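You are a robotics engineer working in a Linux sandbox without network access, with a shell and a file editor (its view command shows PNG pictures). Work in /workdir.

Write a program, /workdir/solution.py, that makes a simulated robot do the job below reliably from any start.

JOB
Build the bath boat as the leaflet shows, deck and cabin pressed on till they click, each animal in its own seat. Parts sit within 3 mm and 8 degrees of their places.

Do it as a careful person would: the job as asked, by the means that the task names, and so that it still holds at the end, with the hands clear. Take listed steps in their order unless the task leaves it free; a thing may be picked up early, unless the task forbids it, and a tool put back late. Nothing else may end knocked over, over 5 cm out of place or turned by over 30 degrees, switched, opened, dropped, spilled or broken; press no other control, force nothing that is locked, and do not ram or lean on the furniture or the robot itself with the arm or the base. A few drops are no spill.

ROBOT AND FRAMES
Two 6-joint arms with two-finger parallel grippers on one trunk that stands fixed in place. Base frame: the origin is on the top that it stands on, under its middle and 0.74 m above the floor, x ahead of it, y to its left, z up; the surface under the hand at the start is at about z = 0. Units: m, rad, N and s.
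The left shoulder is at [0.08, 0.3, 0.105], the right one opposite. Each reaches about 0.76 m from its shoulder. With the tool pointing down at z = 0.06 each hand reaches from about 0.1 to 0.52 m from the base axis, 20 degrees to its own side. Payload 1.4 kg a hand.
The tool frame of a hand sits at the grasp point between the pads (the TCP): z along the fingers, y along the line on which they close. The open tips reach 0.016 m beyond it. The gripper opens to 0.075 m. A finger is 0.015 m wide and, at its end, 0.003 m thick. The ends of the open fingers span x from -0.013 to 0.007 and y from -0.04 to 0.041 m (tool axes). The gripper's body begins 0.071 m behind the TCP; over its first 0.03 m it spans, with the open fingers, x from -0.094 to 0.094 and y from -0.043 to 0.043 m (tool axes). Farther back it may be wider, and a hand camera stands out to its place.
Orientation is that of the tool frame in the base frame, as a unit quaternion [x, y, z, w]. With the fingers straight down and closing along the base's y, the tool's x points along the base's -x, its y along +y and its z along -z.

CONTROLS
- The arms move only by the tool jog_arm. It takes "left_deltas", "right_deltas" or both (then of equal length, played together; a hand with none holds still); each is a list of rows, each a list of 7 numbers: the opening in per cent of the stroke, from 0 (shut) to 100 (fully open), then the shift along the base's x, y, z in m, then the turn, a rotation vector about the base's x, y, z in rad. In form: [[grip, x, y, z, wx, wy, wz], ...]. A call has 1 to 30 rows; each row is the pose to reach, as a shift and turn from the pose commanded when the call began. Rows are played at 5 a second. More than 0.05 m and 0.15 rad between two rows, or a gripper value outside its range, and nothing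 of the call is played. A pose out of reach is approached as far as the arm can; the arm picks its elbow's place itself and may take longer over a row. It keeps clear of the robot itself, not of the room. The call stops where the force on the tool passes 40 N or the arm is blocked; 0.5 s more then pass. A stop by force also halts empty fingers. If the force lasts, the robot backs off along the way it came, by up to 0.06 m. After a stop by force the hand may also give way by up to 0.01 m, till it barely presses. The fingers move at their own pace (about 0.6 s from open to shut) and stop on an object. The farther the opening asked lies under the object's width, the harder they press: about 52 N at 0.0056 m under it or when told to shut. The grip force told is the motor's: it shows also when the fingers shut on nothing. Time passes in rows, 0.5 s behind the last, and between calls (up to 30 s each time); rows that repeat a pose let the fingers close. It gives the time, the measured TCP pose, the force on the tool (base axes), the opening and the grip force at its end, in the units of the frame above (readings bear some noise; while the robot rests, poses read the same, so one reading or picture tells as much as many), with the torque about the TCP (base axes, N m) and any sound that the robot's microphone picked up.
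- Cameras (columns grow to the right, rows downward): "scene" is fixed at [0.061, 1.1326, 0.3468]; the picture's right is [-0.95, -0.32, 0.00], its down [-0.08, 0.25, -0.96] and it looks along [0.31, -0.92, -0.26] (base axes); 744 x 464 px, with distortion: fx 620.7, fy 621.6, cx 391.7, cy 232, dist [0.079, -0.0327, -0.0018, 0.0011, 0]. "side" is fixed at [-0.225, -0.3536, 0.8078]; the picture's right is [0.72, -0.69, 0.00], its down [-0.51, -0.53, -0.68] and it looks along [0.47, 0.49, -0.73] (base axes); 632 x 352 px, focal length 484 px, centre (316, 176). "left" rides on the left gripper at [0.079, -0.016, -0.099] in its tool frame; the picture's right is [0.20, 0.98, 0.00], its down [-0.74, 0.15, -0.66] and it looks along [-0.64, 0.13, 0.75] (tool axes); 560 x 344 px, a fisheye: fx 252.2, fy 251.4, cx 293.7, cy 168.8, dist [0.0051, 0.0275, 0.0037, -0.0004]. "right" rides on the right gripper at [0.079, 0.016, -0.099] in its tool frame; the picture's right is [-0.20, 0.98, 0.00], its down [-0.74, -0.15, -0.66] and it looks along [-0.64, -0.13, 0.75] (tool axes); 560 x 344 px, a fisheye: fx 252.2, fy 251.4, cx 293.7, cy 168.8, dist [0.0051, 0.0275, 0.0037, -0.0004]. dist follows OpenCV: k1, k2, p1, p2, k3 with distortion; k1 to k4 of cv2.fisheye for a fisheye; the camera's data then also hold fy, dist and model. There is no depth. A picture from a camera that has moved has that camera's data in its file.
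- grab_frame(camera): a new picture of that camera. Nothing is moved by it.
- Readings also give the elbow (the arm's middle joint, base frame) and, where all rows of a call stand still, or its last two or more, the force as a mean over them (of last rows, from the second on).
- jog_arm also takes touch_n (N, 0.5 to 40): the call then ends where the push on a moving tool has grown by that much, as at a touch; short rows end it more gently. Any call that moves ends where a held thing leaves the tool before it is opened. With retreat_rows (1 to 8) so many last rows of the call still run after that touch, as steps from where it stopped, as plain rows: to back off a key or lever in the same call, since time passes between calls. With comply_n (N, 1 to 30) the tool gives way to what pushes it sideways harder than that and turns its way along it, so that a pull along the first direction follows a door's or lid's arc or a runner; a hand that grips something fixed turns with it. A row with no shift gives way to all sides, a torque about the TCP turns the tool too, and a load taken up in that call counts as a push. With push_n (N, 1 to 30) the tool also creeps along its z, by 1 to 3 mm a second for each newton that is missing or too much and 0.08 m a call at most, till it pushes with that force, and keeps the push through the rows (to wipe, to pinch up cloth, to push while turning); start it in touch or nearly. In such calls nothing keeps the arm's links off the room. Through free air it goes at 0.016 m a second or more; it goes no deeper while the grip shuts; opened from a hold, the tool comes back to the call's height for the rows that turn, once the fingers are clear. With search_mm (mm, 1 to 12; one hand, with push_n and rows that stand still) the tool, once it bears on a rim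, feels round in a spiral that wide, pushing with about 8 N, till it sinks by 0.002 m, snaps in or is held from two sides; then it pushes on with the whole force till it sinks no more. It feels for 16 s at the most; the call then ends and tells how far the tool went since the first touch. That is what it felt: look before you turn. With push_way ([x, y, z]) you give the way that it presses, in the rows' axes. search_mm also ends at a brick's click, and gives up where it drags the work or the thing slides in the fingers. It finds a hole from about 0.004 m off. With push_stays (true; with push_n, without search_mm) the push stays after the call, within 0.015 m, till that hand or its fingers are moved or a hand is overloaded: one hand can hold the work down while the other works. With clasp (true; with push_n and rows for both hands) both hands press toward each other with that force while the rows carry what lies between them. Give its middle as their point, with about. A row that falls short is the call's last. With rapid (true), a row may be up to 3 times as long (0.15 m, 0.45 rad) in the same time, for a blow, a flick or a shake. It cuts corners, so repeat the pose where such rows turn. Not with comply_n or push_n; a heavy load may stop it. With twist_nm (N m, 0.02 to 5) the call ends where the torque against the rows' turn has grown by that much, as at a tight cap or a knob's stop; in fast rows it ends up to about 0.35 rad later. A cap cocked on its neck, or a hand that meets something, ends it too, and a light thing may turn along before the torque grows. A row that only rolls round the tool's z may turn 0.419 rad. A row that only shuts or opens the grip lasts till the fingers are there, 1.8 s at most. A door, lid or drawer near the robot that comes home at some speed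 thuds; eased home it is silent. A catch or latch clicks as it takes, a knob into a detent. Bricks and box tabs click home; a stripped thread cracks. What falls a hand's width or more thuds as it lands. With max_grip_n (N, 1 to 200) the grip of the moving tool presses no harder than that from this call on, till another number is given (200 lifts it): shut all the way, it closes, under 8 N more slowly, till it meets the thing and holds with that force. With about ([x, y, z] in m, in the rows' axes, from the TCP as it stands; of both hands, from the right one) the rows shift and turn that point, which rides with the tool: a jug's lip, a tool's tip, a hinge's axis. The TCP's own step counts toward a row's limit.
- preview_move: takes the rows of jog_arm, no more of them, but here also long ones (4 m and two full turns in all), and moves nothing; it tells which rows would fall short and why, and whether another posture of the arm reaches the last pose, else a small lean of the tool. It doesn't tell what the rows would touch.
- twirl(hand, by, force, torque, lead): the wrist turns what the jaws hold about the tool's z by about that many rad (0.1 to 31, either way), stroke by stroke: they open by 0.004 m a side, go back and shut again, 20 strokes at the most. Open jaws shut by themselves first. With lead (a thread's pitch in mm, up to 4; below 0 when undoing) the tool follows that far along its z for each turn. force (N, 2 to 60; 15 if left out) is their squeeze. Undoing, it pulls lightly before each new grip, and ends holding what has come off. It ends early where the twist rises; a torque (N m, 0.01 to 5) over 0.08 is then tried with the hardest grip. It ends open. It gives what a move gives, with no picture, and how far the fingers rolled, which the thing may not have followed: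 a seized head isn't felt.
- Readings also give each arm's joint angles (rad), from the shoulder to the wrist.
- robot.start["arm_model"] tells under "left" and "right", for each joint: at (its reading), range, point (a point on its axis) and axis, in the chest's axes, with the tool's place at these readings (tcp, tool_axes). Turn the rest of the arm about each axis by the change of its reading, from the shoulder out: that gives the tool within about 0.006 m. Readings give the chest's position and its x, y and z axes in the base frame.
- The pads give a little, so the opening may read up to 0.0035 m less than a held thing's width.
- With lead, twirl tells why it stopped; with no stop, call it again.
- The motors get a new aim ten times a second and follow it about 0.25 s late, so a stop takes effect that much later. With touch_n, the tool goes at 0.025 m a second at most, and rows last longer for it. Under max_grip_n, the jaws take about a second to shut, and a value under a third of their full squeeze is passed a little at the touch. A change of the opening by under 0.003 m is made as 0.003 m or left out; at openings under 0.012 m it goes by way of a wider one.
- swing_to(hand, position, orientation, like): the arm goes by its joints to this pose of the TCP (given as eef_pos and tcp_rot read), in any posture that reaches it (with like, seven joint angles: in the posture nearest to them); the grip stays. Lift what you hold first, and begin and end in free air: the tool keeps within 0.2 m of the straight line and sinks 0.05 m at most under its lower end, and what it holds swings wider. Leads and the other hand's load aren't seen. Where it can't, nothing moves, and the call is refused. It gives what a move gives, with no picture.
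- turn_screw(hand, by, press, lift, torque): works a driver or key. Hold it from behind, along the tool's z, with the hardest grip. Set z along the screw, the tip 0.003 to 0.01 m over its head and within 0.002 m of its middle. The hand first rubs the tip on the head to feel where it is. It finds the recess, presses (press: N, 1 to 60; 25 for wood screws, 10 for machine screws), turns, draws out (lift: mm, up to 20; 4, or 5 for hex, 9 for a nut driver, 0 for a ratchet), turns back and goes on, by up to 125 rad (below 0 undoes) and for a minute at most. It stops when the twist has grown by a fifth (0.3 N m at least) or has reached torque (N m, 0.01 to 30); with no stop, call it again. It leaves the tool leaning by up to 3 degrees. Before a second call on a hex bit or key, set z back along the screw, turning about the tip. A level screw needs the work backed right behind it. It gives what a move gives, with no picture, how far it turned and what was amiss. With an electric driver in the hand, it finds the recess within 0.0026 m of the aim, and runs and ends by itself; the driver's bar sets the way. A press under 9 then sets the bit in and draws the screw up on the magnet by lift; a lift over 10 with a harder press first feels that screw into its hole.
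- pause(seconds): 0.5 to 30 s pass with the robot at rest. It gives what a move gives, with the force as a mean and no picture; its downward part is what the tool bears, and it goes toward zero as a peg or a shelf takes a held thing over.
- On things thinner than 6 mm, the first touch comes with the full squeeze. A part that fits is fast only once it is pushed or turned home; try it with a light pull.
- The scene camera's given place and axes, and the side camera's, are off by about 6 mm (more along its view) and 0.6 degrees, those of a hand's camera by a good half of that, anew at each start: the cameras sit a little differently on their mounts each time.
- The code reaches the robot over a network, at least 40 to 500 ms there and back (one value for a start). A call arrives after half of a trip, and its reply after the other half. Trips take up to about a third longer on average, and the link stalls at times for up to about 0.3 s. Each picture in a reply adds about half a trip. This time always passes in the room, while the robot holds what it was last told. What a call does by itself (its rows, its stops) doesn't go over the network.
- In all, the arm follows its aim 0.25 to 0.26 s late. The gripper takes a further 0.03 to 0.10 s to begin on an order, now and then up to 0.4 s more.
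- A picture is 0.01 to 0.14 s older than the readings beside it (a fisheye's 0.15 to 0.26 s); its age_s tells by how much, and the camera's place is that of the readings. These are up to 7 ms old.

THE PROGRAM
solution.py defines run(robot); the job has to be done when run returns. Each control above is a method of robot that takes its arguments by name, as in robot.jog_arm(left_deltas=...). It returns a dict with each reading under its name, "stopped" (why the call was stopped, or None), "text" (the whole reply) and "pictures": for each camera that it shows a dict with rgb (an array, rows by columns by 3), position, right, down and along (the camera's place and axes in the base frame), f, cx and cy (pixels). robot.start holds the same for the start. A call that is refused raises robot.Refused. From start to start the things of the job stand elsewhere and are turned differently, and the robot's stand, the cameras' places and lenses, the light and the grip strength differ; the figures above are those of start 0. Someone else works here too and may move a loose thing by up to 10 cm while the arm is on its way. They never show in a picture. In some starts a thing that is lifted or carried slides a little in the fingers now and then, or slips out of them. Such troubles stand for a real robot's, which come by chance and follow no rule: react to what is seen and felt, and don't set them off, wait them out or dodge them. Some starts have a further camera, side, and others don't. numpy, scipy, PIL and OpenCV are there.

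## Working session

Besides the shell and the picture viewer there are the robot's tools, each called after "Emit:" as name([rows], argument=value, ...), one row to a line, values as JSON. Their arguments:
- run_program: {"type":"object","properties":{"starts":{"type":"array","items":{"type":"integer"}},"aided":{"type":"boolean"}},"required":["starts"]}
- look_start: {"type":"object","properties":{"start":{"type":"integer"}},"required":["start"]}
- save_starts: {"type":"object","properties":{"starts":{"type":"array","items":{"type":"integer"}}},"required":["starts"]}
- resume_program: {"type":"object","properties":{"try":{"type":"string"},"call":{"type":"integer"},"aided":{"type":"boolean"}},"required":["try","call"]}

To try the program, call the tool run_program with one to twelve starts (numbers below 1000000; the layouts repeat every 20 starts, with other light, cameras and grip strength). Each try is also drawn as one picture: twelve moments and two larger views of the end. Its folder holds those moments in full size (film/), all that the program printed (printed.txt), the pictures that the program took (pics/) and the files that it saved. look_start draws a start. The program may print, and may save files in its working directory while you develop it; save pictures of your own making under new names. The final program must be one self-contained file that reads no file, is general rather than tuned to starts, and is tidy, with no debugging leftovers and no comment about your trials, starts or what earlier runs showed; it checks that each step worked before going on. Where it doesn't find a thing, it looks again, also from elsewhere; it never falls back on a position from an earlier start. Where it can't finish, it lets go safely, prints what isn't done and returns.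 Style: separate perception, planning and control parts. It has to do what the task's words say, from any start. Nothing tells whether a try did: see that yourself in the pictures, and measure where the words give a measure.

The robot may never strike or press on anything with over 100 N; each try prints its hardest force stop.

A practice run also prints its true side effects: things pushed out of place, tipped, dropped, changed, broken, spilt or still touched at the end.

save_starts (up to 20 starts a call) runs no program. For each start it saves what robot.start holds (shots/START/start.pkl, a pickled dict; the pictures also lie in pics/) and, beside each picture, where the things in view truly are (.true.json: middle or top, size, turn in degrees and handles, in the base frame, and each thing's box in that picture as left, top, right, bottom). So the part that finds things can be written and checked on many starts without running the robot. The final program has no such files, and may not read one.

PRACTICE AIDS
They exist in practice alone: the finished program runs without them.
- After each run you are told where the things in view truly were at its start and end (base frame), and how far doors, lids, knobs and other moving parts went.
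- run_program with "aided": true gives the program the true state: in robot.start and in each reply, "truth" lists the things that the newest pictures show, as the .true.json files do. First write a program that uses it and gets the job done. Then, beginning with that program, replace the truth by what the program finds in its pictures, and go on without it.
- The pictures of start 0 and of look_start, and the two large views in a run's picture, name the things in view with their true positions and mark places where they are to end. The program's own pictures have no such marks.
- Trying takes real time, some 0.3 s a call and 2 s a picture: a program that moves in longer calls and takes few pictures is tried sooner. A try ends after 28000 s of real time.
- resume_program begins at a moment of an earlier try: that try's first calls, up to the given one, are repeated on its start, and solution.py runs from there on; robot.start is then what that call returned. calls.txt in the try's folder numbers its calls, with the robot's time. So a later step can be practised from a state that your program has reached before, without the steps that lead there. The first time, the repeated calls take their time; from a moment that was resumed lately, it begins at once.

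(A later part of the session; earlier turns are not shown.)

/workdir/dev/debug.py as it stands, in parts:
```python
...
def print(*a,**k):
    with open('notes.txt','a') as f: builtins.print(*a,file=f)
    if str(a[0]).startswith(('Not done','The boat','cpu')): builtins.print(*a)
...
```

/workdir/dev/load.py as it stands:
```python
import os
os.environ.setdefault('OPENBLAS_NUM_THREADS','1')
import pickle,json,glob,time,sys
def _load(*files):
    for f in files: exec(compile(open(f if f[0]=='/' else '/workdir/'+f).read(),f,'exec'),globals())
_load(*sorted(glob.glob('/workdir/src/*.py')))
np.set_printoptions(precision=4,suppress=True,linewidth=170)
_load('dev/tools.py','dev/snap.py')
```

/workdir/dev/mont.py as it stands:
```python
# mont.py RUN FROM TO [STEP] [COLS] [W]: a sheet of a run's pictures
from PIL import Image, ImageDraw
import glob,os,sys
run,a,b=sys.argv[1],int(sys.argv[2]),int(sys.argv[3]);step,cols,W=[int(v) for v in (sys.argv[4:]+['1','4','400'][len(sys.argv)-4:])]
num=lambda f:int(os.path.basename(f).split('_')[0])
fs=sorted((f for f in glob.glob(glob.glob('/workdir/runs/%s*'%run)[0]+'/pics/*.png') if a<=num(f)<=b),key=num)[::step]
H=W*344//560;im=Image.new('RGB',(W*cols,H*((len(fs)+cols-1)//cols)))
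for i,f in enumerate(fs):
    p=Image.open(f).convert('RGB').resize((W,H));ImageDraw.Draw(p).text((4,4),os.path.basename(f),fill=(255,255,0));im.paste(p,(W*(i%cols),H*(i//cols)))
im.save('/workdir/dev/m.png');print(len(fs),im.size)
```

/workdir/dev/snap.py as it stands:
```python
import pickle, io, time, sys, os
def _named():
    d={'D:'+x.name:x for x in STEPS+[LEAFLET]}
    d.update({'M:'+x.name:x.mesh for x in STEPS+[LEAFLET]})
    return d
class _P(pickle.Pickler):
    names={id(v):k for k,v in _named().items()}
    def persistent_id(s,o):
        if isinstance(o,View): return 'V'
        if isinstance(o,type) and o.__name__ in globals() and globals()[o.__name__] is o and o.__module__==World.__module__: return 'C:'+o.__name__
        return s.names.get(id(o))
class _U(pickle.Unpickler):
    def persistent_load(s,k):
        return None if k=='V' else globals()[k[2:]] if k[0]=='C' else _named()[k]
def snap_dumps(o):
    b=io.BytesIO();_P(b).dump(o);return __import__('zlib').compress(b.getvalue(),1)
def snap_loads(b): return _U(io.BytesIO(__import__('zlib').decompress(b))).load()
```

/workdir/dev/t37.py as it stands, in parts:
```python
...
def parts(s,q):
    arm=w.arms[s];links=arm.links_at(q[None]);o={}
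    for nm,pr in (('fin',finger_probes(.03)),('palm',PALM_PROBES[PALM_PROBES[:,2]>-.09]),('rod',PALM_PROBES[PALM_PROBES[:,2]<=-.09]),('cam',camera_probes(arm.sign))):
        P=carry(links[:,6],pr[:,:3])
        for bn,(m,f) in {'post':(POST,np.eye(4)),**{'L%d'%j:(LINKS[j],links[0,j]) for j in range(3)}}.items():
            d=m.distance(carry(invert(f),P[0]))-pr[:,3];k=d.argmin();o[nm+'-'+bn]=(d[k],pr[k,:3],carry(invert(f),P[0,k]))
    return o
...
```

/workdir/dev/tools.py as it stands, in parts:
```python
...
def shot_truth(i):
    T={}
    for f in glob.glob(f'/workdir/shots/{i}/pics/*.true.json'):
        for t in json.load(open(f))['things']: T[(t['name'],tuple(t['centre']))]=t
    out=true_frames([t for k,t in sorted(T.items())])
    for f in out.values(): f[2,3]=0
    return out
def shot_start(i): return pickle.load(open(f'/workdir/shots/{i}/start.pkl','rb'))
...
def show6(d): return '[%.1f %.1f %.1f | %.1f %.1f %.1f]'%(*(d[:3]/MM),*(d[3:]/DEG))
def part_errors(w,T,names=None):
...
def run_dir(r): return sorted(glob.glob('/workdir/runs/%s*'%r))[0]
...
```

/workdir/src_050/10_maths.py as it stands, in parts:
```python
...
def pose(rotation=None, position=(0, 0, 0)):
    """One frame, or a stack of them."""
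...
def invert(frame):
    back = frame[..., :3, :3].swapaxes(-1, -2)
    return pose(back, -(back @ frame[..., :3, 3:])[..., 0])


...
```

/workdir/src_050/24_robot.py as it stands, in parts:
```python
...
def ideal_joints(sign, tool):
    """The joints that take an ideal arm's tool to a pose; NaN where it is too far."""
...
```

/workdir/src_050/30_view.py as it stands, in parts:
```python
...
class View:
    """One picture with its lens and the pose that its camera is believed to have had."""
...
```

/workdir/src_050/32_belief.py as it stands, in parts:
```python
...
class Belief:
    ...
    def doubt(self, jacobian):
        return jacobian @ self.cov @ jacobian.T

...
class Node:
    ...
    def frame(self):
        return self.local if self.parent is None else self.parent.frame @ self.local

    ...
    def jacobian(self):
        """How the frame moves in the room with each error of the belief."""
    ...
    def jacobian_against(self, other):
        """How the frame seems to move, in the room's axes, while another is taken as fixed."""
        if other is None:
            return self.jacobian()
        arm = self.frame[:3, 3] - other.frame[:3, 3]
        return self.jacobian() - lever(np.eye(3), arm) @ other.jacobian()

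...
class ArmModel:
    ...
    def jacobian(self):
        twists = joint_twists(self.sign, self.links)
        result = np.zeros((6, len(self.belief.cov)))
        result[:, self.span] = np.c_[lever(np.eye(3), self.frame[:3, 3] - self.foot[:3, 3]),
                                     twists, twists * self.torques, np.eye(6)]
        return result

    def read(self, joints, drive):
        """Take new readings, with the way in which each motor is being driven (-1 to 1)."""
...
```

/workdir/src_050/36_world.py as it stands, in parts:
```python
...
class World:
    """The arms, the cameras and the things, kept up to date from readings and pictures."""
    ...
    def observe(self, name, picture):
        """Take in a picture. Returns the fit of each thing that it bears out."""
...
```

View /workdir/dev/m.png

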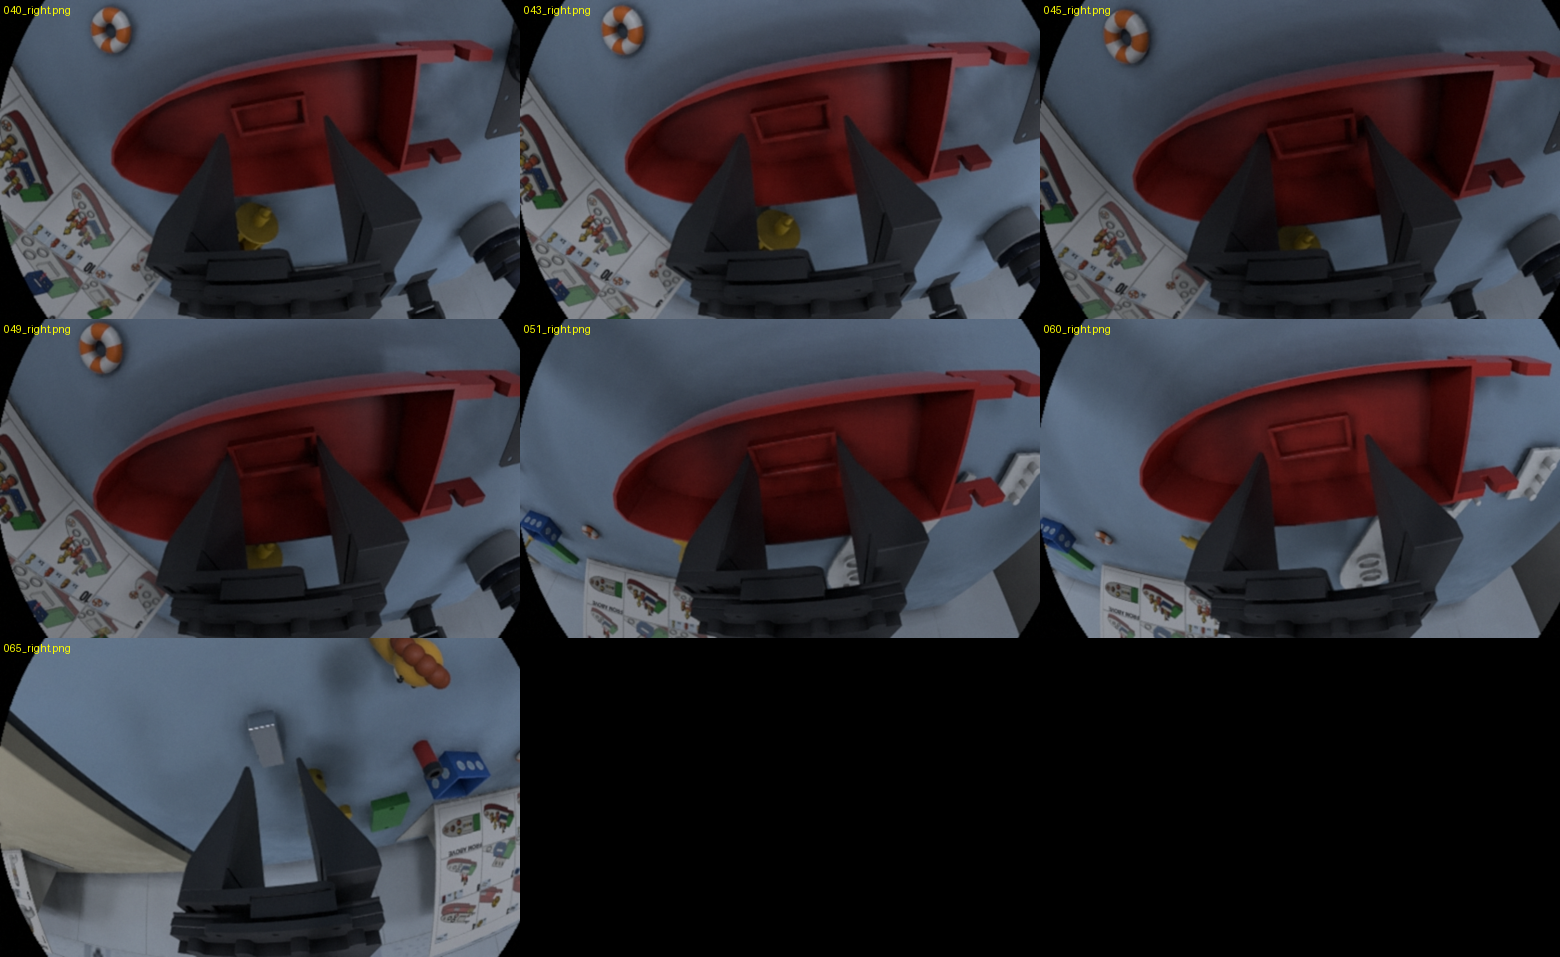

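```bash
cd /workdir && cp final_050.py solution.py && cat src/46_scout.py && sed -n 1,110p src/35_detect.py && cat runs/056_start330/pics/003_right.json && ls shots | tr '\n' ' '
```

```text
# ======================================================================================
# Planning: where to look and where to wait
# ======================================================================================

SAFE_HEIGHT = 0.1  # a hand above this clears every loose part, known or not


def random_postures(count, low, high):
    """Joints with the bearing, shoulder, elbow, outward lean, side lean and roll within bounds."""
    joints = RANDOM.uniform(low, high, (count, 6))
    joints[:, 3] = np.pi - joints[:, 1] - joints[:, 2] - joints[:, 3]
    joints[:, 4] += np.pi / 2
    return joints[np.isfinite(strain(joints))]


def in_the_clear(world, room, joints):
    """Whether postures are fit to stay in: high enough, over the table and away from all things."""
    over_table = world.table.inside(room.arm.links_at(joints)[:, 6, :3, 3]) > 0
    return (room.heights(joints) > SAFE_HEIGHT) & over_table & (room.clearance(joints) > 0.02)


def waiting_postures(world, arm, other_links):
    """Folded postures that suit the other arm's next posture, those that leave most room first."""
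    room = Room.as_it_is(world, arm)
    joints = np.r_[random_postures(400, (-2.0, -0.6, 1.7, 0, -0.1, -0.3), (2.0, -0.2, 2.3, 0.5, 0.1, 0.3)),
                   random_postures(200, (-2.3, -0.2, 1.0, 0, -0.1, -0.3), (0.5, 0.5, 2.0, 0.5, 0.1, 0.3))]
    joints = joints[in_the_clear(world, room, joints)]
    room.avoid(other_links)
    places = arm.links_at(joints)[:, 3:, :3, 3]
    inward = np.max(-arm.sign * places[..., 1], 1) + 0.15 * np.max(places[..., 0], 1)
    way, gaps = norm((joints - arm.joints) * JOINT_PACE), room.clearance(joints).clip(max=0.02)
    return joints[np.argsort(inward + 0.1 * way - 100 * gaps)]


class Scout:
    """Keeps track of the ground that is still to be looked over, and chooses viewpoints."""

    def __init__(self, world):
        self.world = world
        x, y = np.meshgrid(np.arange(-0.24, 0.85, 0.03), np.arange(-1.05, 1.06, 0.03))
        spots = np.c_[x.ravel(), y.ravel(), np.full(x.size, 0.015)]
        self.spots = spots[in_work_zone(spots)]
        self.need = np.ones(len(self.spots))
        self.eyes = []  # whence the pictures were taken

    def renew(self, around=None):
        """Make all ground worth another look, most of all around a point."""
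        self.need = np.ones(len(self.spots))
        if around is not None:
            self.need += 12 * np.exp(-norm((self.spots - around)[:, :2]) / 0.08)

    def take_in(self, look):
        self.eyes.append(look.view.pose[:3, 3])
        sharpness = self._sharpness(look.view, carry(invert(look.view.pose), self.spots))
        if self.world.missing:
            shown = Backdrop(look.view, self.world.bodies()).shows(self.spots)
            self.need *= 1 - 0.75 * sharpness * np.where(shown, 1, 0.3)

    @staticmethod
    def _sharpness(view, points):
        """How well points in a camera's frame would show, from 0 to 1."""
        scale = view.focal[0] / np.maximum(norm(points), 0.01) * MM
        return view.shows(view.project(points), 25) * (points[..., 2] > 0) * np.clip(2 * scale - 0.7, 0, 1)

    def next_views(self):
        """Views of the ground that most needs it, and of the unsure sightings of missing parts."""
        world = self.world
        likely = (world.table.inside(self.spots) > -0.06) & (world.before_wall(self.spots) > 0)
        wanted = [world.whole_mesh(part) for part in world.missing]
        guesses = [guess.frame[:3, 3] for guess in world.guesses if guess.mesh in wanted]
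        return self.views_of(np.concatenate([self.spots[likely], np.reshape(guesses, (-1, 3))]),
                             np.r_[self.need[likely], np.full(len(guesses), 25)])

    def views_of(self, points, weights, arms=None):
        """Arms with postures from which weighted points show well, each with its worth, best first."""
        views = []
        for arm in arms or [arm for arm in self.world.arms.values() if arm.held is None]:
            camera = self.world.cameras[arm.side]
            joints = random_postures(1500, (-2.4, -0.5, 0.7, -0.2, -0.5, -1.8), (2.4, 0.9, 2.2, 0.8, 0.5, 1.8))
            tools = arm.links_at(joints)[:, 6]
            level = np.abs(tools[:, 2, 3] - SAFE_HEIGHT - 0.08) < 0.06
            joints, eyes = joints[level], tools[level] @ camera.local
            seen, novelty = carry(invert(eyes), points), norm(eyes[:, None, :3, 3] - self.eyes[-4:]).min(1)
            fingers = Backdrop(camera.view, [(gripper_mesh(STROKE), camera.view.pose @ invert(camera.local))])
            worth = (self._sharpness(camera.view, seen) * fingers.locate(seen)[2]) @ weights
            worth *= np.minimum(novelty / 0.1, 1) / (1 + 0.6 * norm((joints - arm.joints) * JOINT_PACE))
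            best = np.argsort(-worth)[:60]
            best = best[in_the_clear(self.world, Room.as_it_is(self.world, arm), joints[best])]
            views += [(worth[k], arm, joints[k]) for k in best]
        return sorted(views, key=lambda view: -view[0])
# ======================================================================================
# Perception: finding things that are not yet known
# ======================================================================================

WORK_RADIUS = 0.76
WALL_GAP = 0.135  # from the middle of the leaflet to the wall that it stands before


def lying(millimetres, degrees):
    """The covariance of a thing that is known to stand on the table."""
    return spread((millimetres, millimetres, 0.15), (0.1, 0.1, degrees))


def standing(frame):
    """Whether a thing with this pose stands upright on the table."""
    return frame[2, 2] > 0.99 and frame[2, 3] < 3 * MM


def unrolled(mesh, frame):
    """The pose of a wheel, turned about its axle until it is as upright as it can be."""
    turn = pose(rot_y(math.atan2(frame[2, 0], frame[2, 2])))
    return frame @ shift(*mesh.middle) @ turn @ shift(*-mesh.middle)


def in_work_zone(points):
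    aside = np.abs(points[..., 1]) - foot_of(1)[1, 3]
    return (np.hypot(points[..., 0] - foot_of(1)[0, 3], aside) < WORK_RADIUS) & (points[..., 0] > -0.25)


def ground_points(view, rays, height):
    """Where rays meet a level plane; far away if they don't."""
    eye = view.pose[:3, 3]
    return eye + rays * (np.maximum(eye[2] - height, 0) / np.maximum(-rays[..., 2], 1e-3))[..., None]


def largest_patch(mask):
    labels, count = ndimage.label(mask, np.ones((3, 3)))
    return labels == 1 + np.argmax(np.bincount(labels.ravel())[1:]) if count else mask


def lined_up(backdrop, patch, mesh, frames):
    """The poses shifted sideways, each so that some point of the mesh shows in a patch of the view."""
    count = len(frames)
    rays = RANDOM.choice(backdrop.rays[patch], count)
    points = mesh.looks_from(mesh.middle - np.einsum("ki,kij->kj", rays, frames[:, :3, :3]))[0]
    anchors = carry(frames, points[np.arange(count), RANDOM.integers(INNER_POINTS, size=count), None])[:, 0]
    return pose(None, ground_points(backdrop.view, rays, anchors[:, 2]) - anchors) @ frames


def any_headings(count):
    return pose(rot_z(RANDOM.uniform(0, 2 * np.pi, count)))


def steps_for(mesh, tilt):
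    """The size of the steps by which the pose of a mesh is sought, with a tilt in degrees."""
    reach = 2 + 0.2 * mesh.radius / MM
    return root(spread((reach, reach, 0), (tilt, tilt, 25)))


def on_leaflet(across, up):
    """Points in the plane of the leaflet's face, which spans -1 to 1 across and 0 to 1 up."""
    across, up = (np.ravel(share) for share in np.meshgrid(across, up))
    return np.c_[152.5 * up - 96.5, 210 * across, 265 * up] * MM


def leaflet_votes(backdrop, frames):
    """How well a view bears out poses of the leaflet: print on it, none beside it, table before it."""
    in_camera = invert(backdrop.view.pose) @ frames

    def gains(paint, points):
        pixels, cell, shown = backdrop.locate(carry(in_camera, points))
        return backdrop.view.gains(paint, pixels) * (shown & ~backdrop.taken[cell])

    face = on_leaflet(np.linspace(-0.92, 0.92, 10), np.linspace(0.05, 0.93, 6))
    beside = np.r_[on_leaflet((-1.15, 1.15), np.linspace(0.1, 1, 7)), on_leaflet(np.linspace(-1, 1, 8), 1.13)]
    before = on_leaflet(np.linspace(-0.95, 0.95, 12), 0) - (0.018, 0, 0)
    facing = (invert(in_camera)[:, :3, 3] - face[0]) @ np.cross(face[-1] - face[0], face[1] - face[0]) > 0
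    return (facing * gains(PRINT, face).mean(1) - gains(TABLE, face).clip(0).mean(1)
            - 0.8 * gains(PRINT, beside).clip(0).mean(1) + 0.5 * gains(TABLE, before).mean(1))


def find_leaflet(backdrops, believed, count=4000):
    """The pose of the leaflet that several views bear out best, if clearly better than the believed one."""
    def votes(frames):
        return sum(leaflet_votes(backdrop, frames) for backdrop in backdrops)

    bearing, turn, distance = RANDOM.uniform((-2, -1.3, 0.3), (2, 1.3, 1), (count, 3)).T
    frames = pose(rot_z(bearing + turn), rot_z(bearing)[..., 0] * distance[:, None])
    frame, score = anneal(votes, frames, root(spread((50, 50, 0), (0, 0, 10))), crowd=250)
    return frame if score > 0.3 + (0.3 if believed is None else 1.05 * votes(believed[None])[0]) else None


class Search:
    """Goes through the patches of a view that nothing accounts for, to find upright things."""

    PATCHES = 24

    def __init__(self, backdrop, allowed, camera_doubt):
        self.backdrop, self.camera_doubt = backdrop, camera_doubt
        self.view = view = backdrop.view
        self.open = (allowed(ground_points(view, backdrop.rays, 0.02)) & view.shows(backdrop.pixels)
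                     & (view.gains(TABLE, backdrop.pixels) < 0.5))

    def finds(self, meshes):
        """Yield a fit for each thing found, taking the largest patches first."""
        masks = {mesh: np.any([self.view.gains(paint, self.backdrop.pixels) > 0.3
                               for paint in mesh.main_paints], 0) for mesh in meshes}
        for _ in range(self.PATCHES):
            free = self.open & ~self.backdrop.taken
            patch = max((largest_patch(mask & free) for mask in masks.values()), key=np.sum)
{"position": [0.2395, -0.5647, 0.2878], "right": [-0.8269, 0.5577, -0.0723], "down": [0.4633, 0.7484, 0.4745], "along": [0.3187, 0.3589, -0.8773], "f": 252.2, "cx": 293.7, "cy": 168.8, "fy": 251.4, "dist": [0.0051, 0.0275, 0.0037, -0.0004], "model": "fisheye", "age_s": 0.206}0 1 10 11 12 13 14 15 16 163 17 18 19 2 200 3 4 5 6 7 8 9 
```

Emit:
save_starts(starts=[330])

```text
shots/330: start.pkl, pics/000_scene.true.json, pics/000_right.true.json, pics/000_left.true.json, pics/000_side.true.json
```

```bash
cd /workdir/dev && cat > e150.py <<'EOF'
# rebuild the belief of an unaided try from its pictures: e150.py RUN START LAST SEED
from load import *
import load
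from PIL import Image
run,st,last=sys.argv[1],int(sys.argv[2]),int(sys.argv[3])
if len(sys.argv)>4: load.RANDOM.bit_generator.state=np.random.default_rng(int(sys.argv[4])).bit_generator.state
def pic(f):
    d=json.load(open(f[:-4]+'.json'));d['rgb']=np.array(Image.open(f).convert('RGB'));return d
s=shot_start(st);T=shot_truth(st)
for cam in s['pictures']: s['pictures'][cam]={**s['pictures'][cam],**pic(run_dir(run)+'/pics/000_%s.png'%cam)}
w=World(s)
def show(tag,k):
    print(tag,'fits',','.join('%s%d'%(x.name.split()[-1][:3],f.support*10) for x,f in k.fits.items()),'DEN',[x.name for x in k.denied],'|',part_errors(w,T,['hull','deck']),'| missing',[p.name for p in w.missing],
      [(len(g.mesh.corners),g.frame[:2,3].round(2),round(g.evidence,1)) for g in w.guesses if g.mesh is w.parts['deck'].mesh],flush=True)
for name,p in sorted(s['pictures'].items(),key=lambda i:i[0] in SIDES): show(name,w.observe(name,p))
num=lambda f:int(os.path.basename(f).split('_')[0])
for f in sorted(glob.glob(run_dir(run)+'/pics/*.png'),key=num):
    if 0<num(f)<=last:
        name=os.path.basename(f)[:-4].split('_')[1];p=pic(f);arm=w.arms[name]
        j=ideal_joints(arm.sign,View(p).pose@invert(w.cameras[name].mount));arm.read(j,np.sign(j-arm.joints))
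        if num(f)>=40: arm.width=0.062
        show(os.path.basename(f),w.observe(name,p))
EOF
python3 e150.py 056_start330 330 45; cd .. ; python3 dev/mont.py 056_start330 0 33 1 4 480
```

```text
scene fits  DEN [] | hull:-- deck:-- | missing ['hull', 'ballast', 'wheel', 'deck', 'hood', 'cabin', 'roof', 'aft funnel', 'fore funnel', 'mast', 'lifebuoy', 'lion', 'giraffe', 'fox'] [(600, array([0.36, 0.02]), np.float64(0.3))]
side fits lea5 DEN [] | hull:-- deck:-- | missing ['hull', 'ballast', 'wheel', 'deck', 'hood', 'cabin', 'roof', 'aft funnel', 'fore funnel', 'mast', 'lifebuoy', 'lion', 'giraffe', 'fox'] [(600, array([0.37, 0.04]), np.float64(1.0))]
right fits lea7,lio6,fox5,fun6,lif4 DEN [] | hull:-- deck:-- | missing ['hull', 'ballast', 'wheel', 'deck', 'hood', 'cabin', 'roof', 'fore funnel', 'mast', 'giraffe'] [(600, array([0.37, 0.04]), np.float64(1.0))]
left fits dec4 DEN [] | hull:-- deck(22,-1;2) | missing ['hull', 'ballast', 'wheel', 'hood', 'cabin', 'roof', 'fore funnel', 'mast', 'giraffe'] []
003_right.png fits fox4,fun5,lif5,hoo5,cab4,gir4,fun4 DEN [] | hull:-- deck(22,-1;2) | missing ['hull', 'ballast', 'wheel', 'roof', 'mast'] []
006_right.png fits dec2,lif6,hoo4,hul4 DEN ['leaflet'] | hull(-1,7;0) deck(24,6;1) | missing ['ballast', 'wheel', 'roof', 'mast'] []
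009_left.png fits dec5,roo6 DEN [] | hull(0,6;1) deck(25,5;1) | missing ['ballast', 'wheel', 'mast'] []
    recovered cabin [6.8 1.4 0.1 | -0.0 -0.0 11.7]
    recovered fox [18.8 -2.0 0.2 | -0.0 -0.0 -0.4]
012_left.png fits dec5,hul3,roo7,cab3,fox4,lio6,whe4 DEN [] | hull(-5,6;0) deck(21,3;-1) | missing ['ballast', 'mast'] []
    recovered wheel [-27.5 1.5 0.2 | 0.0 0.0 3.3]
015_right.png fits hul3,cab4,hoo5,whe3,lif7,gir4,fun6,lea6,mas6 DEN [] | hull(-3,5;0) deck(23,3;-1) | missing ['ballast'] []
021_left.png fits roo5 DEN [] | hull(-3,5;0) deck(23,2;-1) | missing ['ballast'] []
024_left.png fits  DEN [] | hull(-3,5;0) deck(23,2;-1) | missing ['ballast'] []
    turn mast 2 [-0.136 -0.057  0.    -0.001 -0.014 -0.087 -0.146 -0.135 -0.106 -0.137 -0.176 -0.166]
026_right.png fits cab5,hoo5,gir4,fun5,mas7 DEN [] | hull(-3,4;0) deck(23,2;-0) | missing ['ballast'] []
030_right.png fits  DEN [] | hull(-3,4;0) deck(23,2;-0) | missing ['ballast'] []
    recovered fox [-12.3 1.5 -0.1 | 0.0 -0.1 1.7]
033_right.png fits hul4,lio6,fox4,fun3,bal4 DEN [] | hull(-3,5;1) deck(23,3;-1) | missing [] []
    mount 0.46 0.55 [0.3 1.1 -2.3 | -0.5 0.1 0.0]
040_right.png fits hul3,whe4,lif6,lea3 DEN [] | hull(-3,5;1) deck(23,3;-0) | missing [] []
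043_right.png fits hul3,lif6,whe4,lea3 DEN [] | hull(-3,5;1) deck(23,3;-1) | missing [] []
045_right.png fits hul3,lif6,lea3 DEN [] | hull(-3,5;1) deck(23,3;-0) | missing [] []
14 (1920, 1176)
```

```bash
cd /workdir/dev && cat >> e150.py <<'EOF'
for p in w.parts.values():
    if p.found: print(p.name, part_errors(w,T,[p.name]), 'abs',show6(np.sqrt(np.diag(w.belief.doubt(p.jacobian())))), 'vs hull', show6(np.sqrt(np.diag(w.belief.doubt(p.jacobian_against(w.parts['hull']))))))
EOF
python3 e150.py 056_start330 330 45 | tail -15; for s in 1 2 3; do python3 e150.py 056_start330 330 45 $s | grep -E "^(045|012|left|deck)" | cut -c1-200; done; cat ../src/32_belief.py
```

```text
045_right.png fits hul3,lif6,lea3 DEN [] | hull(-3,5;1) deck(23,3;-0) | missing [] []
hull hull(-3,5;1) abs [5.3 4.0 0.1 | 0.1 0.1 0.5] vs hull [0.0 0.0 0.0 | 0.0 0.0 0.0]
ballast ball(12,2;2) abs [6.8 4.2 0.1 | 0.1 0.1 2.4] vs hull [2.1 1.3 0.6 | 0.1 0.1 2.4]
wheel whee(-7,6;1) abs [5.3 4.2 0.1 | 0.1 0.1 0.7] vs hull [0.6 0.7 0.3 | 0.1 0.1 0.5]
deck deck(23,3;-0) abs [5.6 4.4 0.1 | 0.1 0.1 0.8] vs hull [2.0 1.4 0.5 | 0.1 0.1 0.7]
hood hood(7,11;2) abs [6.1 4.8 0.1 | 0.1 0.1 0.7] vs hull [1.5 1.2 0.5 | 0.1 0.1 0.6]
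cabin cabi(4,8;2) abs [5.9 4.4 0.1 | 0.1 0.1 0.7] vs hull [1.3 0.9 0.4 | 0.1 0.1 0.6]
roof roof(25,6;-0) abs [6.1 4.1 0.1 | 0.1 0.1 0.8] vs hull [2.6 1.4 0.6 | 0.1 0.1 0.7]
aft funnel funn(7,5;0) abs [6.1 4.2 0.1 | 0.1 0.1 2.9] vs hull [1.5 0.9 0.4 | 0.1 0.1 2.9]
fore funnel funn(5,1;0) abs [5.8 3.9 0.1 | 0.1 0.1 7.3] vs hull [1.2 0.8 0.4 | 0.1 0.1 7.3]
mast mast(9,9;-18) abs [6.4 4.7 0.1 | 0.1 0.1 4.9] vs hull [1.8 1.1 0.6 | 0.1 0.1 4.9]
lifebuoy life(-0,8;0) abs [5.5 4.3 0.1 | 0.1 0.1 0.6] vs hull [0.5 0.4 0.2 | 0.1 0.1 0.4]
lion lion(10,0;2) abs [6.4 4.0 0.1 | 0.1 0.1 1.0] vs hull [1.7 0.9 0.5 | 0.1 0.1 1.0]
giraffe gira(11,5;3) abs [6.6 4.3 0.1 | 0.1 0.1 1.1] vs hull [1.9 1.0 0.6 | 0.1 0.1 1.0]
fox fox(3,2;2) abs [5.7 4.0 0.1 | 0.1 0.1 1.2] vs hull [1.0 0.8 0.3 | 0.1 0.1 1.2]
left fits dec4 DEN [] | hull:-- deck(22,-1;2) | missing ['hull', 'ballast', 'wheel', 'hood', 'cabin', 'roof', 'mast', 'giraffe'] []
012_left.png fits dec5,hul3,roo7,fox4,lio6,fun7,whe4 DEN [] | hull(-6,6;0) deck(21,2;-1) | missing ['ballast'] []
045_right.png fits hul3,lif6,lea3 DEN [] | hull(-4,5;2) deck(21,2;-1) | missing [] []
deck deck(21,2;-1) abs [5.7 4.4 0.1 | 0.1 0.1 0.8] vs hull [2.0 1.4 0.5 | 0.1 0.1 0.7]
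left fits lea3 DEN [] | hull:-- deck:-- | missing ['hull', 'ballast', 'wheel', 'deck', 'hood', 'cabin', 'roof', 'mast', 'giraffe'] [(600, array([0.37, 0.04]), np.float64(1.4))]
012_left.png fits dec5,hul5,roo7,cab6,fox5,lio6,fun7,whe4 DEN [] | hull(9,2;-1) deck(12,1;-0) | missing ['ballast', 'mast'] []
045_right.png fits hul3,lif6,lea3 DEN [] | hull(8,1;-1) deck(10,-0;-0) | missing [] []
deck deck(10,-0;-0) abs [5.7 4.3 0.1 | 0.1 0.1 0.8] vs hull [1.7 1.1 0.5 | 0.1 0.1 0.7]
left fits lea3 DEN [] | hull:-- deck:-- | missing ['hull', 'ballast', 'wheel', 'deck', 'hood', 'cabin', 'roof', 'mast', 'giraffe'] [(600, array([0.37, 0.04]), np.float64(1.3))]
012_left.png fits dec4,hul5,cab6,fox5,lio6,fun8,roo7,whe4 DEN [] | hull(8,2;-0) deck(11,2;0) | missing ['ballast'] []
045_right.png fits hul3,lif6,lea3 DEN [] | hull(8,1;-1) deck(13,0;0) | missing [] []
deck deck(13,0;0) abs [5.7 4.3 0.1 | 0.1 0.1 0.8] vs hull [1.7 1.1 0.5 | 0.1 0.1 0.7]
# ======================================================================================
# Perception: what is believed about the robot and the things
# ======================================================================================


class Belief:
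    """One Gaussian over the errors of all its members: an error-state Kalman filter."""

    def __init__(self):
        self.cov = np.zeros((0, 0))
        self.members = []

    def enrol(self, member, cov):
        start = len(self.cov)
        self.cov = block_diag(self.cov, cov)
        self.members.append(member)
        return slice(start, len(self.cov))

    def restate(self, span, jacobian, noise):
        """Make one member's error a function of all errors, plus fresh noise."""
        change = np.eye(len(self.cov))
        change[span] = jacobian
        self.cov = change @ self.cov @ change.T
        self.cov[span, span] += noise

    def doubt(self, jacobian):
        return jacobian @ self.cov @ jacobian.T

    def update(self, jacobian, information, pull):
        """Take in a measurement, given by its information and its weighted residual."""
        link = self.cov @ jacobian.T
        gain = link @ np.linalg.inv(np.eye(len(pull)) + information @ jacobian @ link)
        step = gain @ pull
        self.cov = self.cov - gain @ information @ link.T
        self.cov = (self.cov + self.cov.T) / 2
        for member in self.members:
            member.correct(step[member.span])


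class Node:
    """An uncertain frame, fixed in the room or riding on a parent."""

    def __init__(self, belief, parent, local, cov):
        self.belief, self.parent, self.local = belief, parent, local
        self.span = belief.enrol(self, cov)

    @property
    def frame(self):
        return self.local if self.parent is None else self.parent.frame @ self.local

    def correct(self, step):
        self.local = nudge(self.local, step)

    def jacobian(self):
        """How the frame moves in the room with each error of the belief."""
        result, axes = np.zeros((6, len(self.belief.cov))), np.eye(3)
        if self.parent is not None:
            axes = self.parent.frame[:3, :3]
            result = lever(np.eye(3), axes @ self.local[:3, 3]) @ self.parent.jacobian()
        result[:, self.span] += lever(axes, np.zeros(3))
        return result

    def jacobian_against(self, other):
        """How the frame seems to move, in the room's axes, while another is taken as fixed."""
        if other is None:
            return self.jacobian()
        arm = self.frame[:3, 3] - other.frame[:3, 3]
        return self.jacobian() - lever(np.eye(3), arm) @ other.jacobian()

    def put(self, parent, local, cov):
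        """Start afresh at a new place."""
        self.parent, self.local = parent, local
        self.belief.restate(self.span, 0, cov)

    def hand_to(self, parent, noise):
        """Ride on another parent from now on, without moving."""
        above = np.eye(4) if parent is None else parent.frame
        jacobian = lever(above[:3, :3].T, np.zeros(3)) @ self.jacobian_against(parent)
        self.belief.restate(self.span, jacobian, noise)
        self.parent, self.local = parent, invert(above) @ self.frame

    def loosen(self, noise):
        """Allow for a movement whose covariance is given in the room's axes."""
        axes = np.eye(3) if self.parent is None else self.parent.frame[:3, :3]
        back = lever(axes.T, np.zeros(3))
        self.belief.cov[self.span, self.span] += back @ noise @ back.T

    def constrain(self, other, rows, values, errors):
        """Take in that, as seen from another frame, this one is off by a step with rows @ step = values."""
        information = np.diag(np.asarray(errors) ** -2.0)
        self.belief.update(rows @ self.jacobian_against(other), information, information @ values)


class ArmModel:
    """Where an arm truly is for given motor readings; its frame is that of the tool.

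    Its errors are the foot's pose, each joint's zero, each joint's yield under the arm's weight,
    and a slop of the tool that changes with the posture.
    """

    FOOT, ZERO, YIELD, SLOP = (slice(6 * k, 6 * k + 6) for k in range(4))
    USUAL = np.r_[10, 0, -3, 0, -15, 0, 0, 7, 0, 45, 0, 0, 0, 0.8, 0, 10, 14, 0, np.zeros(6)] / 1000
    DOUBT = np.r_[10, 6, 5, 10, 15, 10, 10, 12, 12, 40, 35, 50, 0, 1, 1, 5, 6, 0,
                  0.5, 0.5, 0.5, 2.5, 2.5, 2.5] / 1000
    BACKLASH = np.array([-3.2, -1.2, -0.2, -0.6, -0.9, -0.9]) / 1000

    def __init__(self, belief, side, joints, width):
        self.belief, self.side, self.sign = belief, side, SIDES[side]
        self.errors = self.USUAL.copy()
        self.span = belief.enrol(self, np.diag(self.DOUBT ** 2))
        self.joints, self.drive, self.width = joints, np.zeros(6), width
        self.held, self.grip = None, 0.0  # the part between the fingers, and their opening on it
        self.balks = []  # postures beyond which it would not go
        self.correct(0)

    def correct(self, step):
        self.errors = self.errors + step
        self.foot = nudge(shift(*foot_of(self.sign)[:2, 3]), self.errors[self.FOOT])
        self.placing = self.foot @ shift(*-foot_of(self.sign)[:2, 3])
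        self.torques = gravity_torques(self.sign, self.joints)
        self.bend = self.bend_at(self.torques, self.drive)
        self.links = self.placing @ link_frames(self.sign, self.joints + self.bend)
        self.frame = nudge(self.links[6], self.errors[self.SLOP])

    def bend_at(self, torques, drive):
        return self.errors[self.ZERO] + self.errors[self.YIELD] * torques + self.BACKLASH * drive

    def jacobian(self):
        twists = joint_twists(self.sign, self.links)
        result = np.zeros((6, len(self.belief.cov)))
        result[:, self.span] = np.c_[lever(np.eye(3), self.frame[:3, 3] - self.foot[:3, 3]),
                                     twists, twists * self.torques, np.eye(6)]
        return result

    def read(self, joints, drive):
        """Take new readings, with the way in which each motor is being driven (-1 to 1)."""
        kept = math.exp(-norm(joints - self.joints) / 0.5 - norm(drive - self.drive) / 25)
        slop = slice(self.span.stop - 6, self.span.stop)
        self.belief.restate(slop, kept * np.eye(len(self.belief.cov))[slop],
                            (1 - kept ** 2) * np.diag(self.DOUBT[self.SLOP] ** 2))
        self.errors[self.SLOP] *= kept
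        self.joints, self.drive = joints, drive
        self.correct(0)

    def links_at(self, joints):
        """The true frames of the links and the tool for other readings, or a stack of them."""
        return self.placing @ link_frames(self.sign, joints + self.bend)

    def joints_for(self, tool):
        """The readings at which the tool has a pose, or a stack of them; NaN out of reach."""
        joints = ideal_joints(self.sign, invert(self.placing) @ tool) - self.bend
        return np.where(np.all((joints > JOINT_LOW) & (joints < JOINT_HIGH), -1)[..., None],
                        joints, np.nan)

    def fine_joints_for(self, tool, drive):
        """The same for one pose, with the yield and the backlash that the arm will have there."""
        bare = nudge(tool, -self.errors[self.SLOP])
        true = ideal_joints(self.sign, invert(self.placing) @ bare)
        return true - self.bend_at(gravity_torques(self.sign, true - self.bend), drive)
```

View /workdir/dev/m.png

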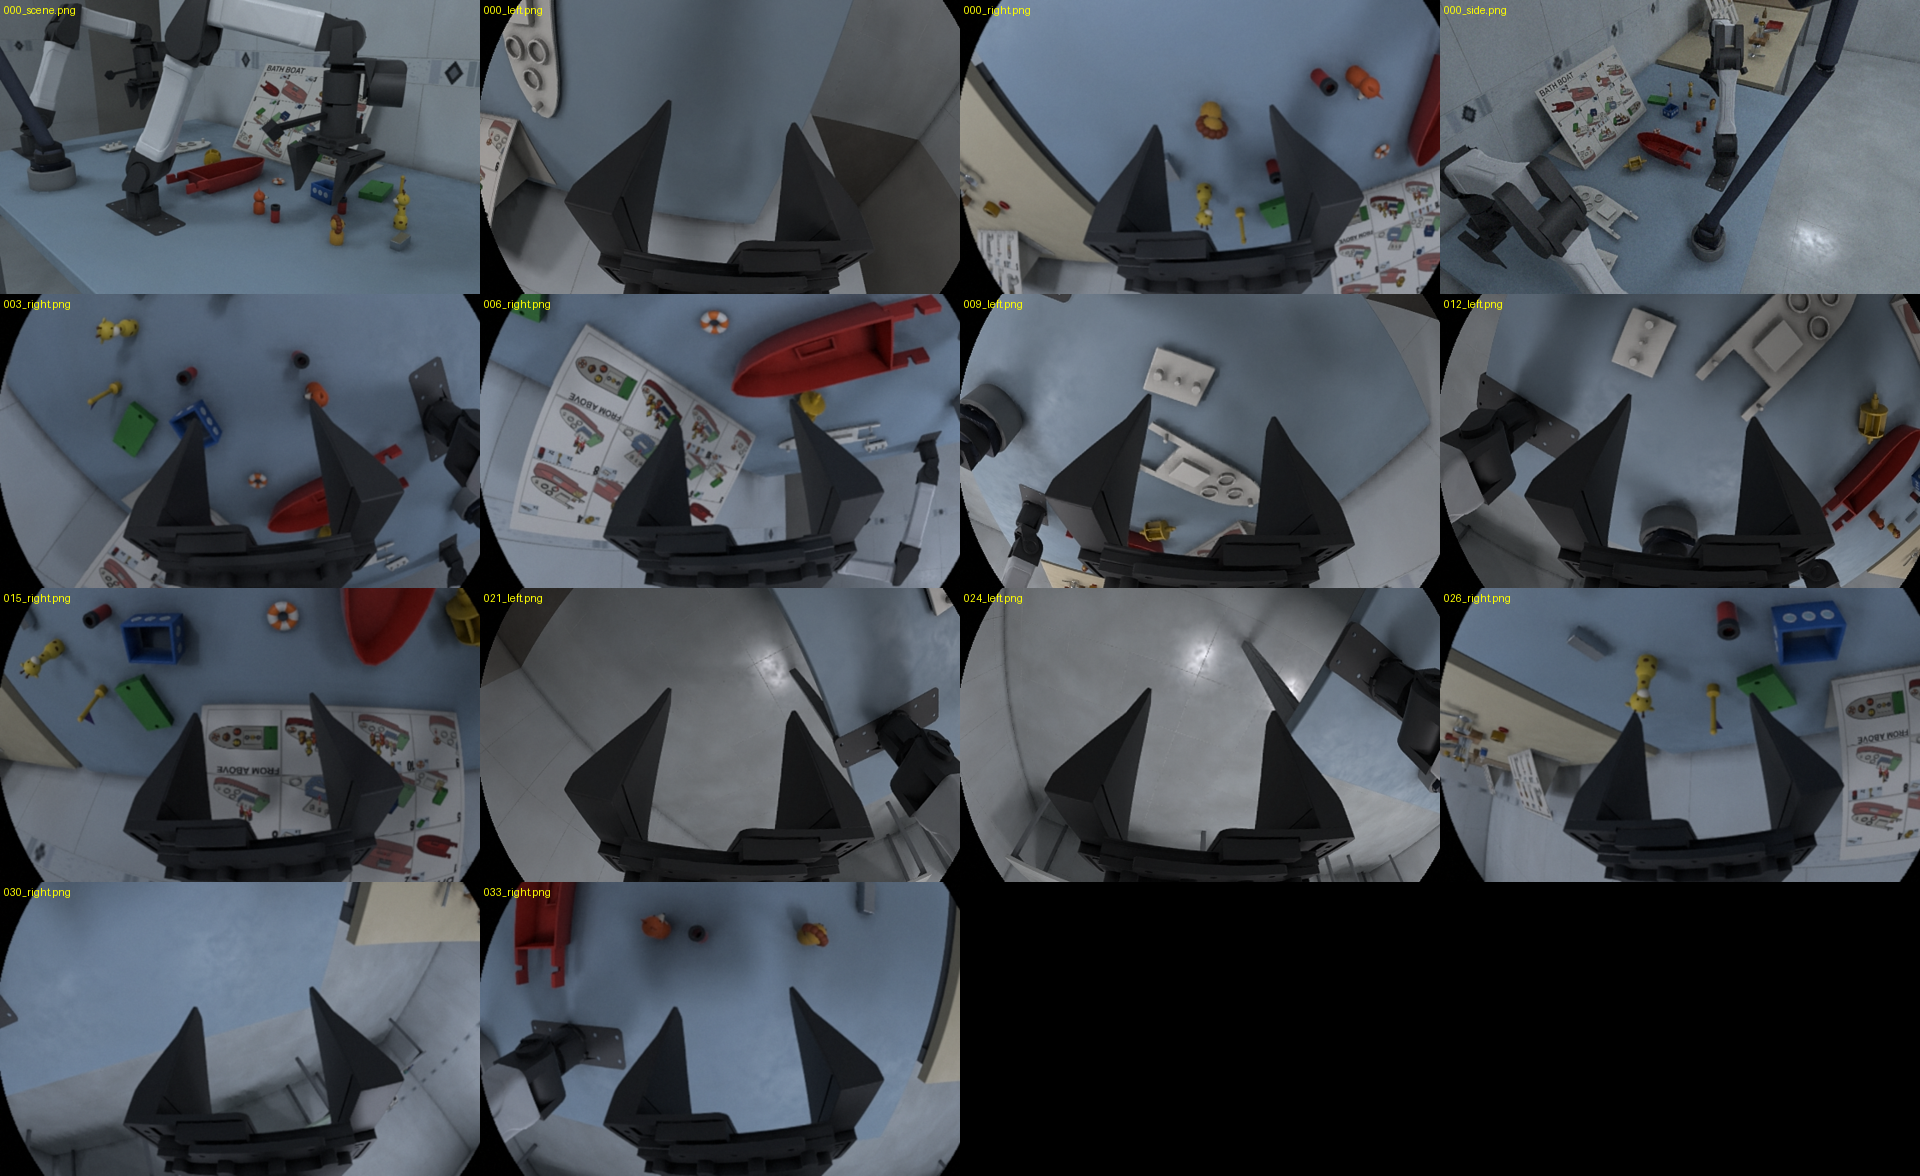

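Emit:
save_starts(starts=[300,301,302,303,304,305,306,307,308,309,310,311,312,313,314,315,316,317,318,319])

```text
shots/300: start.pkl, pics/000_scene.true.json, pics/000_right.true.json, pics/000_left.true.json, pics/000_side.true.json
shots/301: start.pkl, pics/000_scene.true.json, pics/000_right.true.json, pics/000_left.true.json, pics/000_side.true.json
shots/302: start.pkl, pics/000_scene.true.json, pics/000_right.true.json, pics/000_left.true.json, pics/000_side.true.json
shots/303: start.pkl, pics/000_scene.true.json, pics/000_right.true.json, pics/000_left.true.json, pics/000_side.true.json
shots/304: start.pkl, pics/000_scene.true.json, pics/000_right.true.json, pics/000_left.true.json, pics/000_side.true.json
shots/305: start.pkl, pics/000_scene.true.json, pics/000_right.true.json, pics/000_left.true.json, pics/000_side.true.json
shots/306: start.pkl, pics/000_scene.true.json, pics/000_right.true.json, pics/000_left.true.json, pics/000_side.true.json
shots/307: start.pkl, pics/000_scene.true.json, pics/000_right.true.json, pics/000_left.true.json, pics/000_side.true.json
shots/308: start.pkl, pics/000_scene.true.json, pics/000_right.true.json, pics/000_left.true.json, pics/000_side.true.json
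shots/309: start.pkl, pics/000_scene.true.json, pics/000_right.true.json, pics/000_left.true.json, pics/000_side.true.json
shots/310: start.pkl, pics/000_scene.true.json, pics/000_right.true.json, pics/000_left.true.json, pics/000_side.true.json
shots/311: start.pkl, pics/000_scene.true.json, pics/000_right.true.json, pics/000_left.true.json, pics/000_side.true.json
shots/312: start.pkl, pics/000_scene.true.json, pics/000_right.true.json, pics/000_left.true.json, pics/000_side.true.json
shots/313: start.pkl, pics/000_scene.true.json, pics/000_right.true.json, pics/000_left.true.json, pics/000_side.true.json
shots/314: start.pkl, pics/000_scene.true.json, pics/000_right.true.json, pics/000_left.true.json, pics/000_side.true.json
shots/315: start.pkl, pics/000_scene.true.json, pics/000_right.true.json, pics/000_left.true.json, pics/000_side.true.json
shots/316: start.pkl, pics/000_scene.true.json, pics/000_right.true.json, pics/000_left.true.json, pics/000_side.true.json
shots/317: start.pkl, pics/000_scene.true.json, pics/000_right.true.json, pics/000_left.true.json, pics/000_side.true.json
shots/318: start.pkl, pics/000_scene.true.json, pics/000_right.true.json, pics/000_left.true.json, pics/000_side.true.json
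shots/319: start.pkl, pics/000_scene.true.json, pics/000_right.true.json, pics/000_left.true.json, pics/000_side.true.json
```

Emit:
save_starts(starts=[320,321,322,323,324,325,326,327,328,329,331,332,333,334])

```text
shots/320: start.pkl, pics/000_scene.true.json, pics/000_right.true.json, pics/000_left.true.json, pics/000_side.true.json
shots/321: start.pkl, pics/000_scene.true.json, pics/000_right.true.json, pics/000_left.true.json, pics/000_side.true.json
shots/322: start.pkl, pics/000_scene.true.json, pics/000_right.true.json, pics/000_left.true.json, pics/000_side.true.json
shots/323: start.pkl, pics/000_scene.true.json, pics/000_right.true.json, pics/000_left.true.json, pics/000_side.true.json
shots/324: start.pkl, pics/000_scene.true.json, pics/000_right.true.json, pics/000_left.true.json, pics/000_side.true.json
shots/325: start.pkl, pics/000_scene.true.json, pics/000_right.true.json, pics/000_left.true.json, pics/000_side.true.json
shots/326: start.pkl, pics/000_scene.true.json, pics/000_right.true.json, pics/000_left.true.json, pics/000_side.true.json
shots/327: start.pkl, pics/000_scene.true.json, pics/000_right.true.json, pics/000_left.true.json, pics/000_side.true.json
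shots/328: start.pkl, pics/000_scene.true.json, pics/000_right.true.json, pics/000_left.true.json, pics/000_side.true.json
shots/329: start.pkl, pics/000_scene.true.json, pics/000_right.true.json, pics/000_left.true.json, pics/000_side.true.json
shots/331: start.pkl, pics/000_scene.true.json, pics/000_right.true.json, pics/000_left.true.json, pics/000_side.true.json
shots/332: start.pkl, pics/000_scene.true.json, pics/000_right.true.json, pics/000_left.true.json, pics/000_side.true.json
shots/333: start.pkl, pics/000_scene.true.json, pics/000_right.true.json, pics/000_left.true.json, pics/000_side.true.json
shots/334: start.pkl, pics/000_scene.true.json, pics/000_right.true.json, pics/000_left.true.json, pics/000_side.true.json
```

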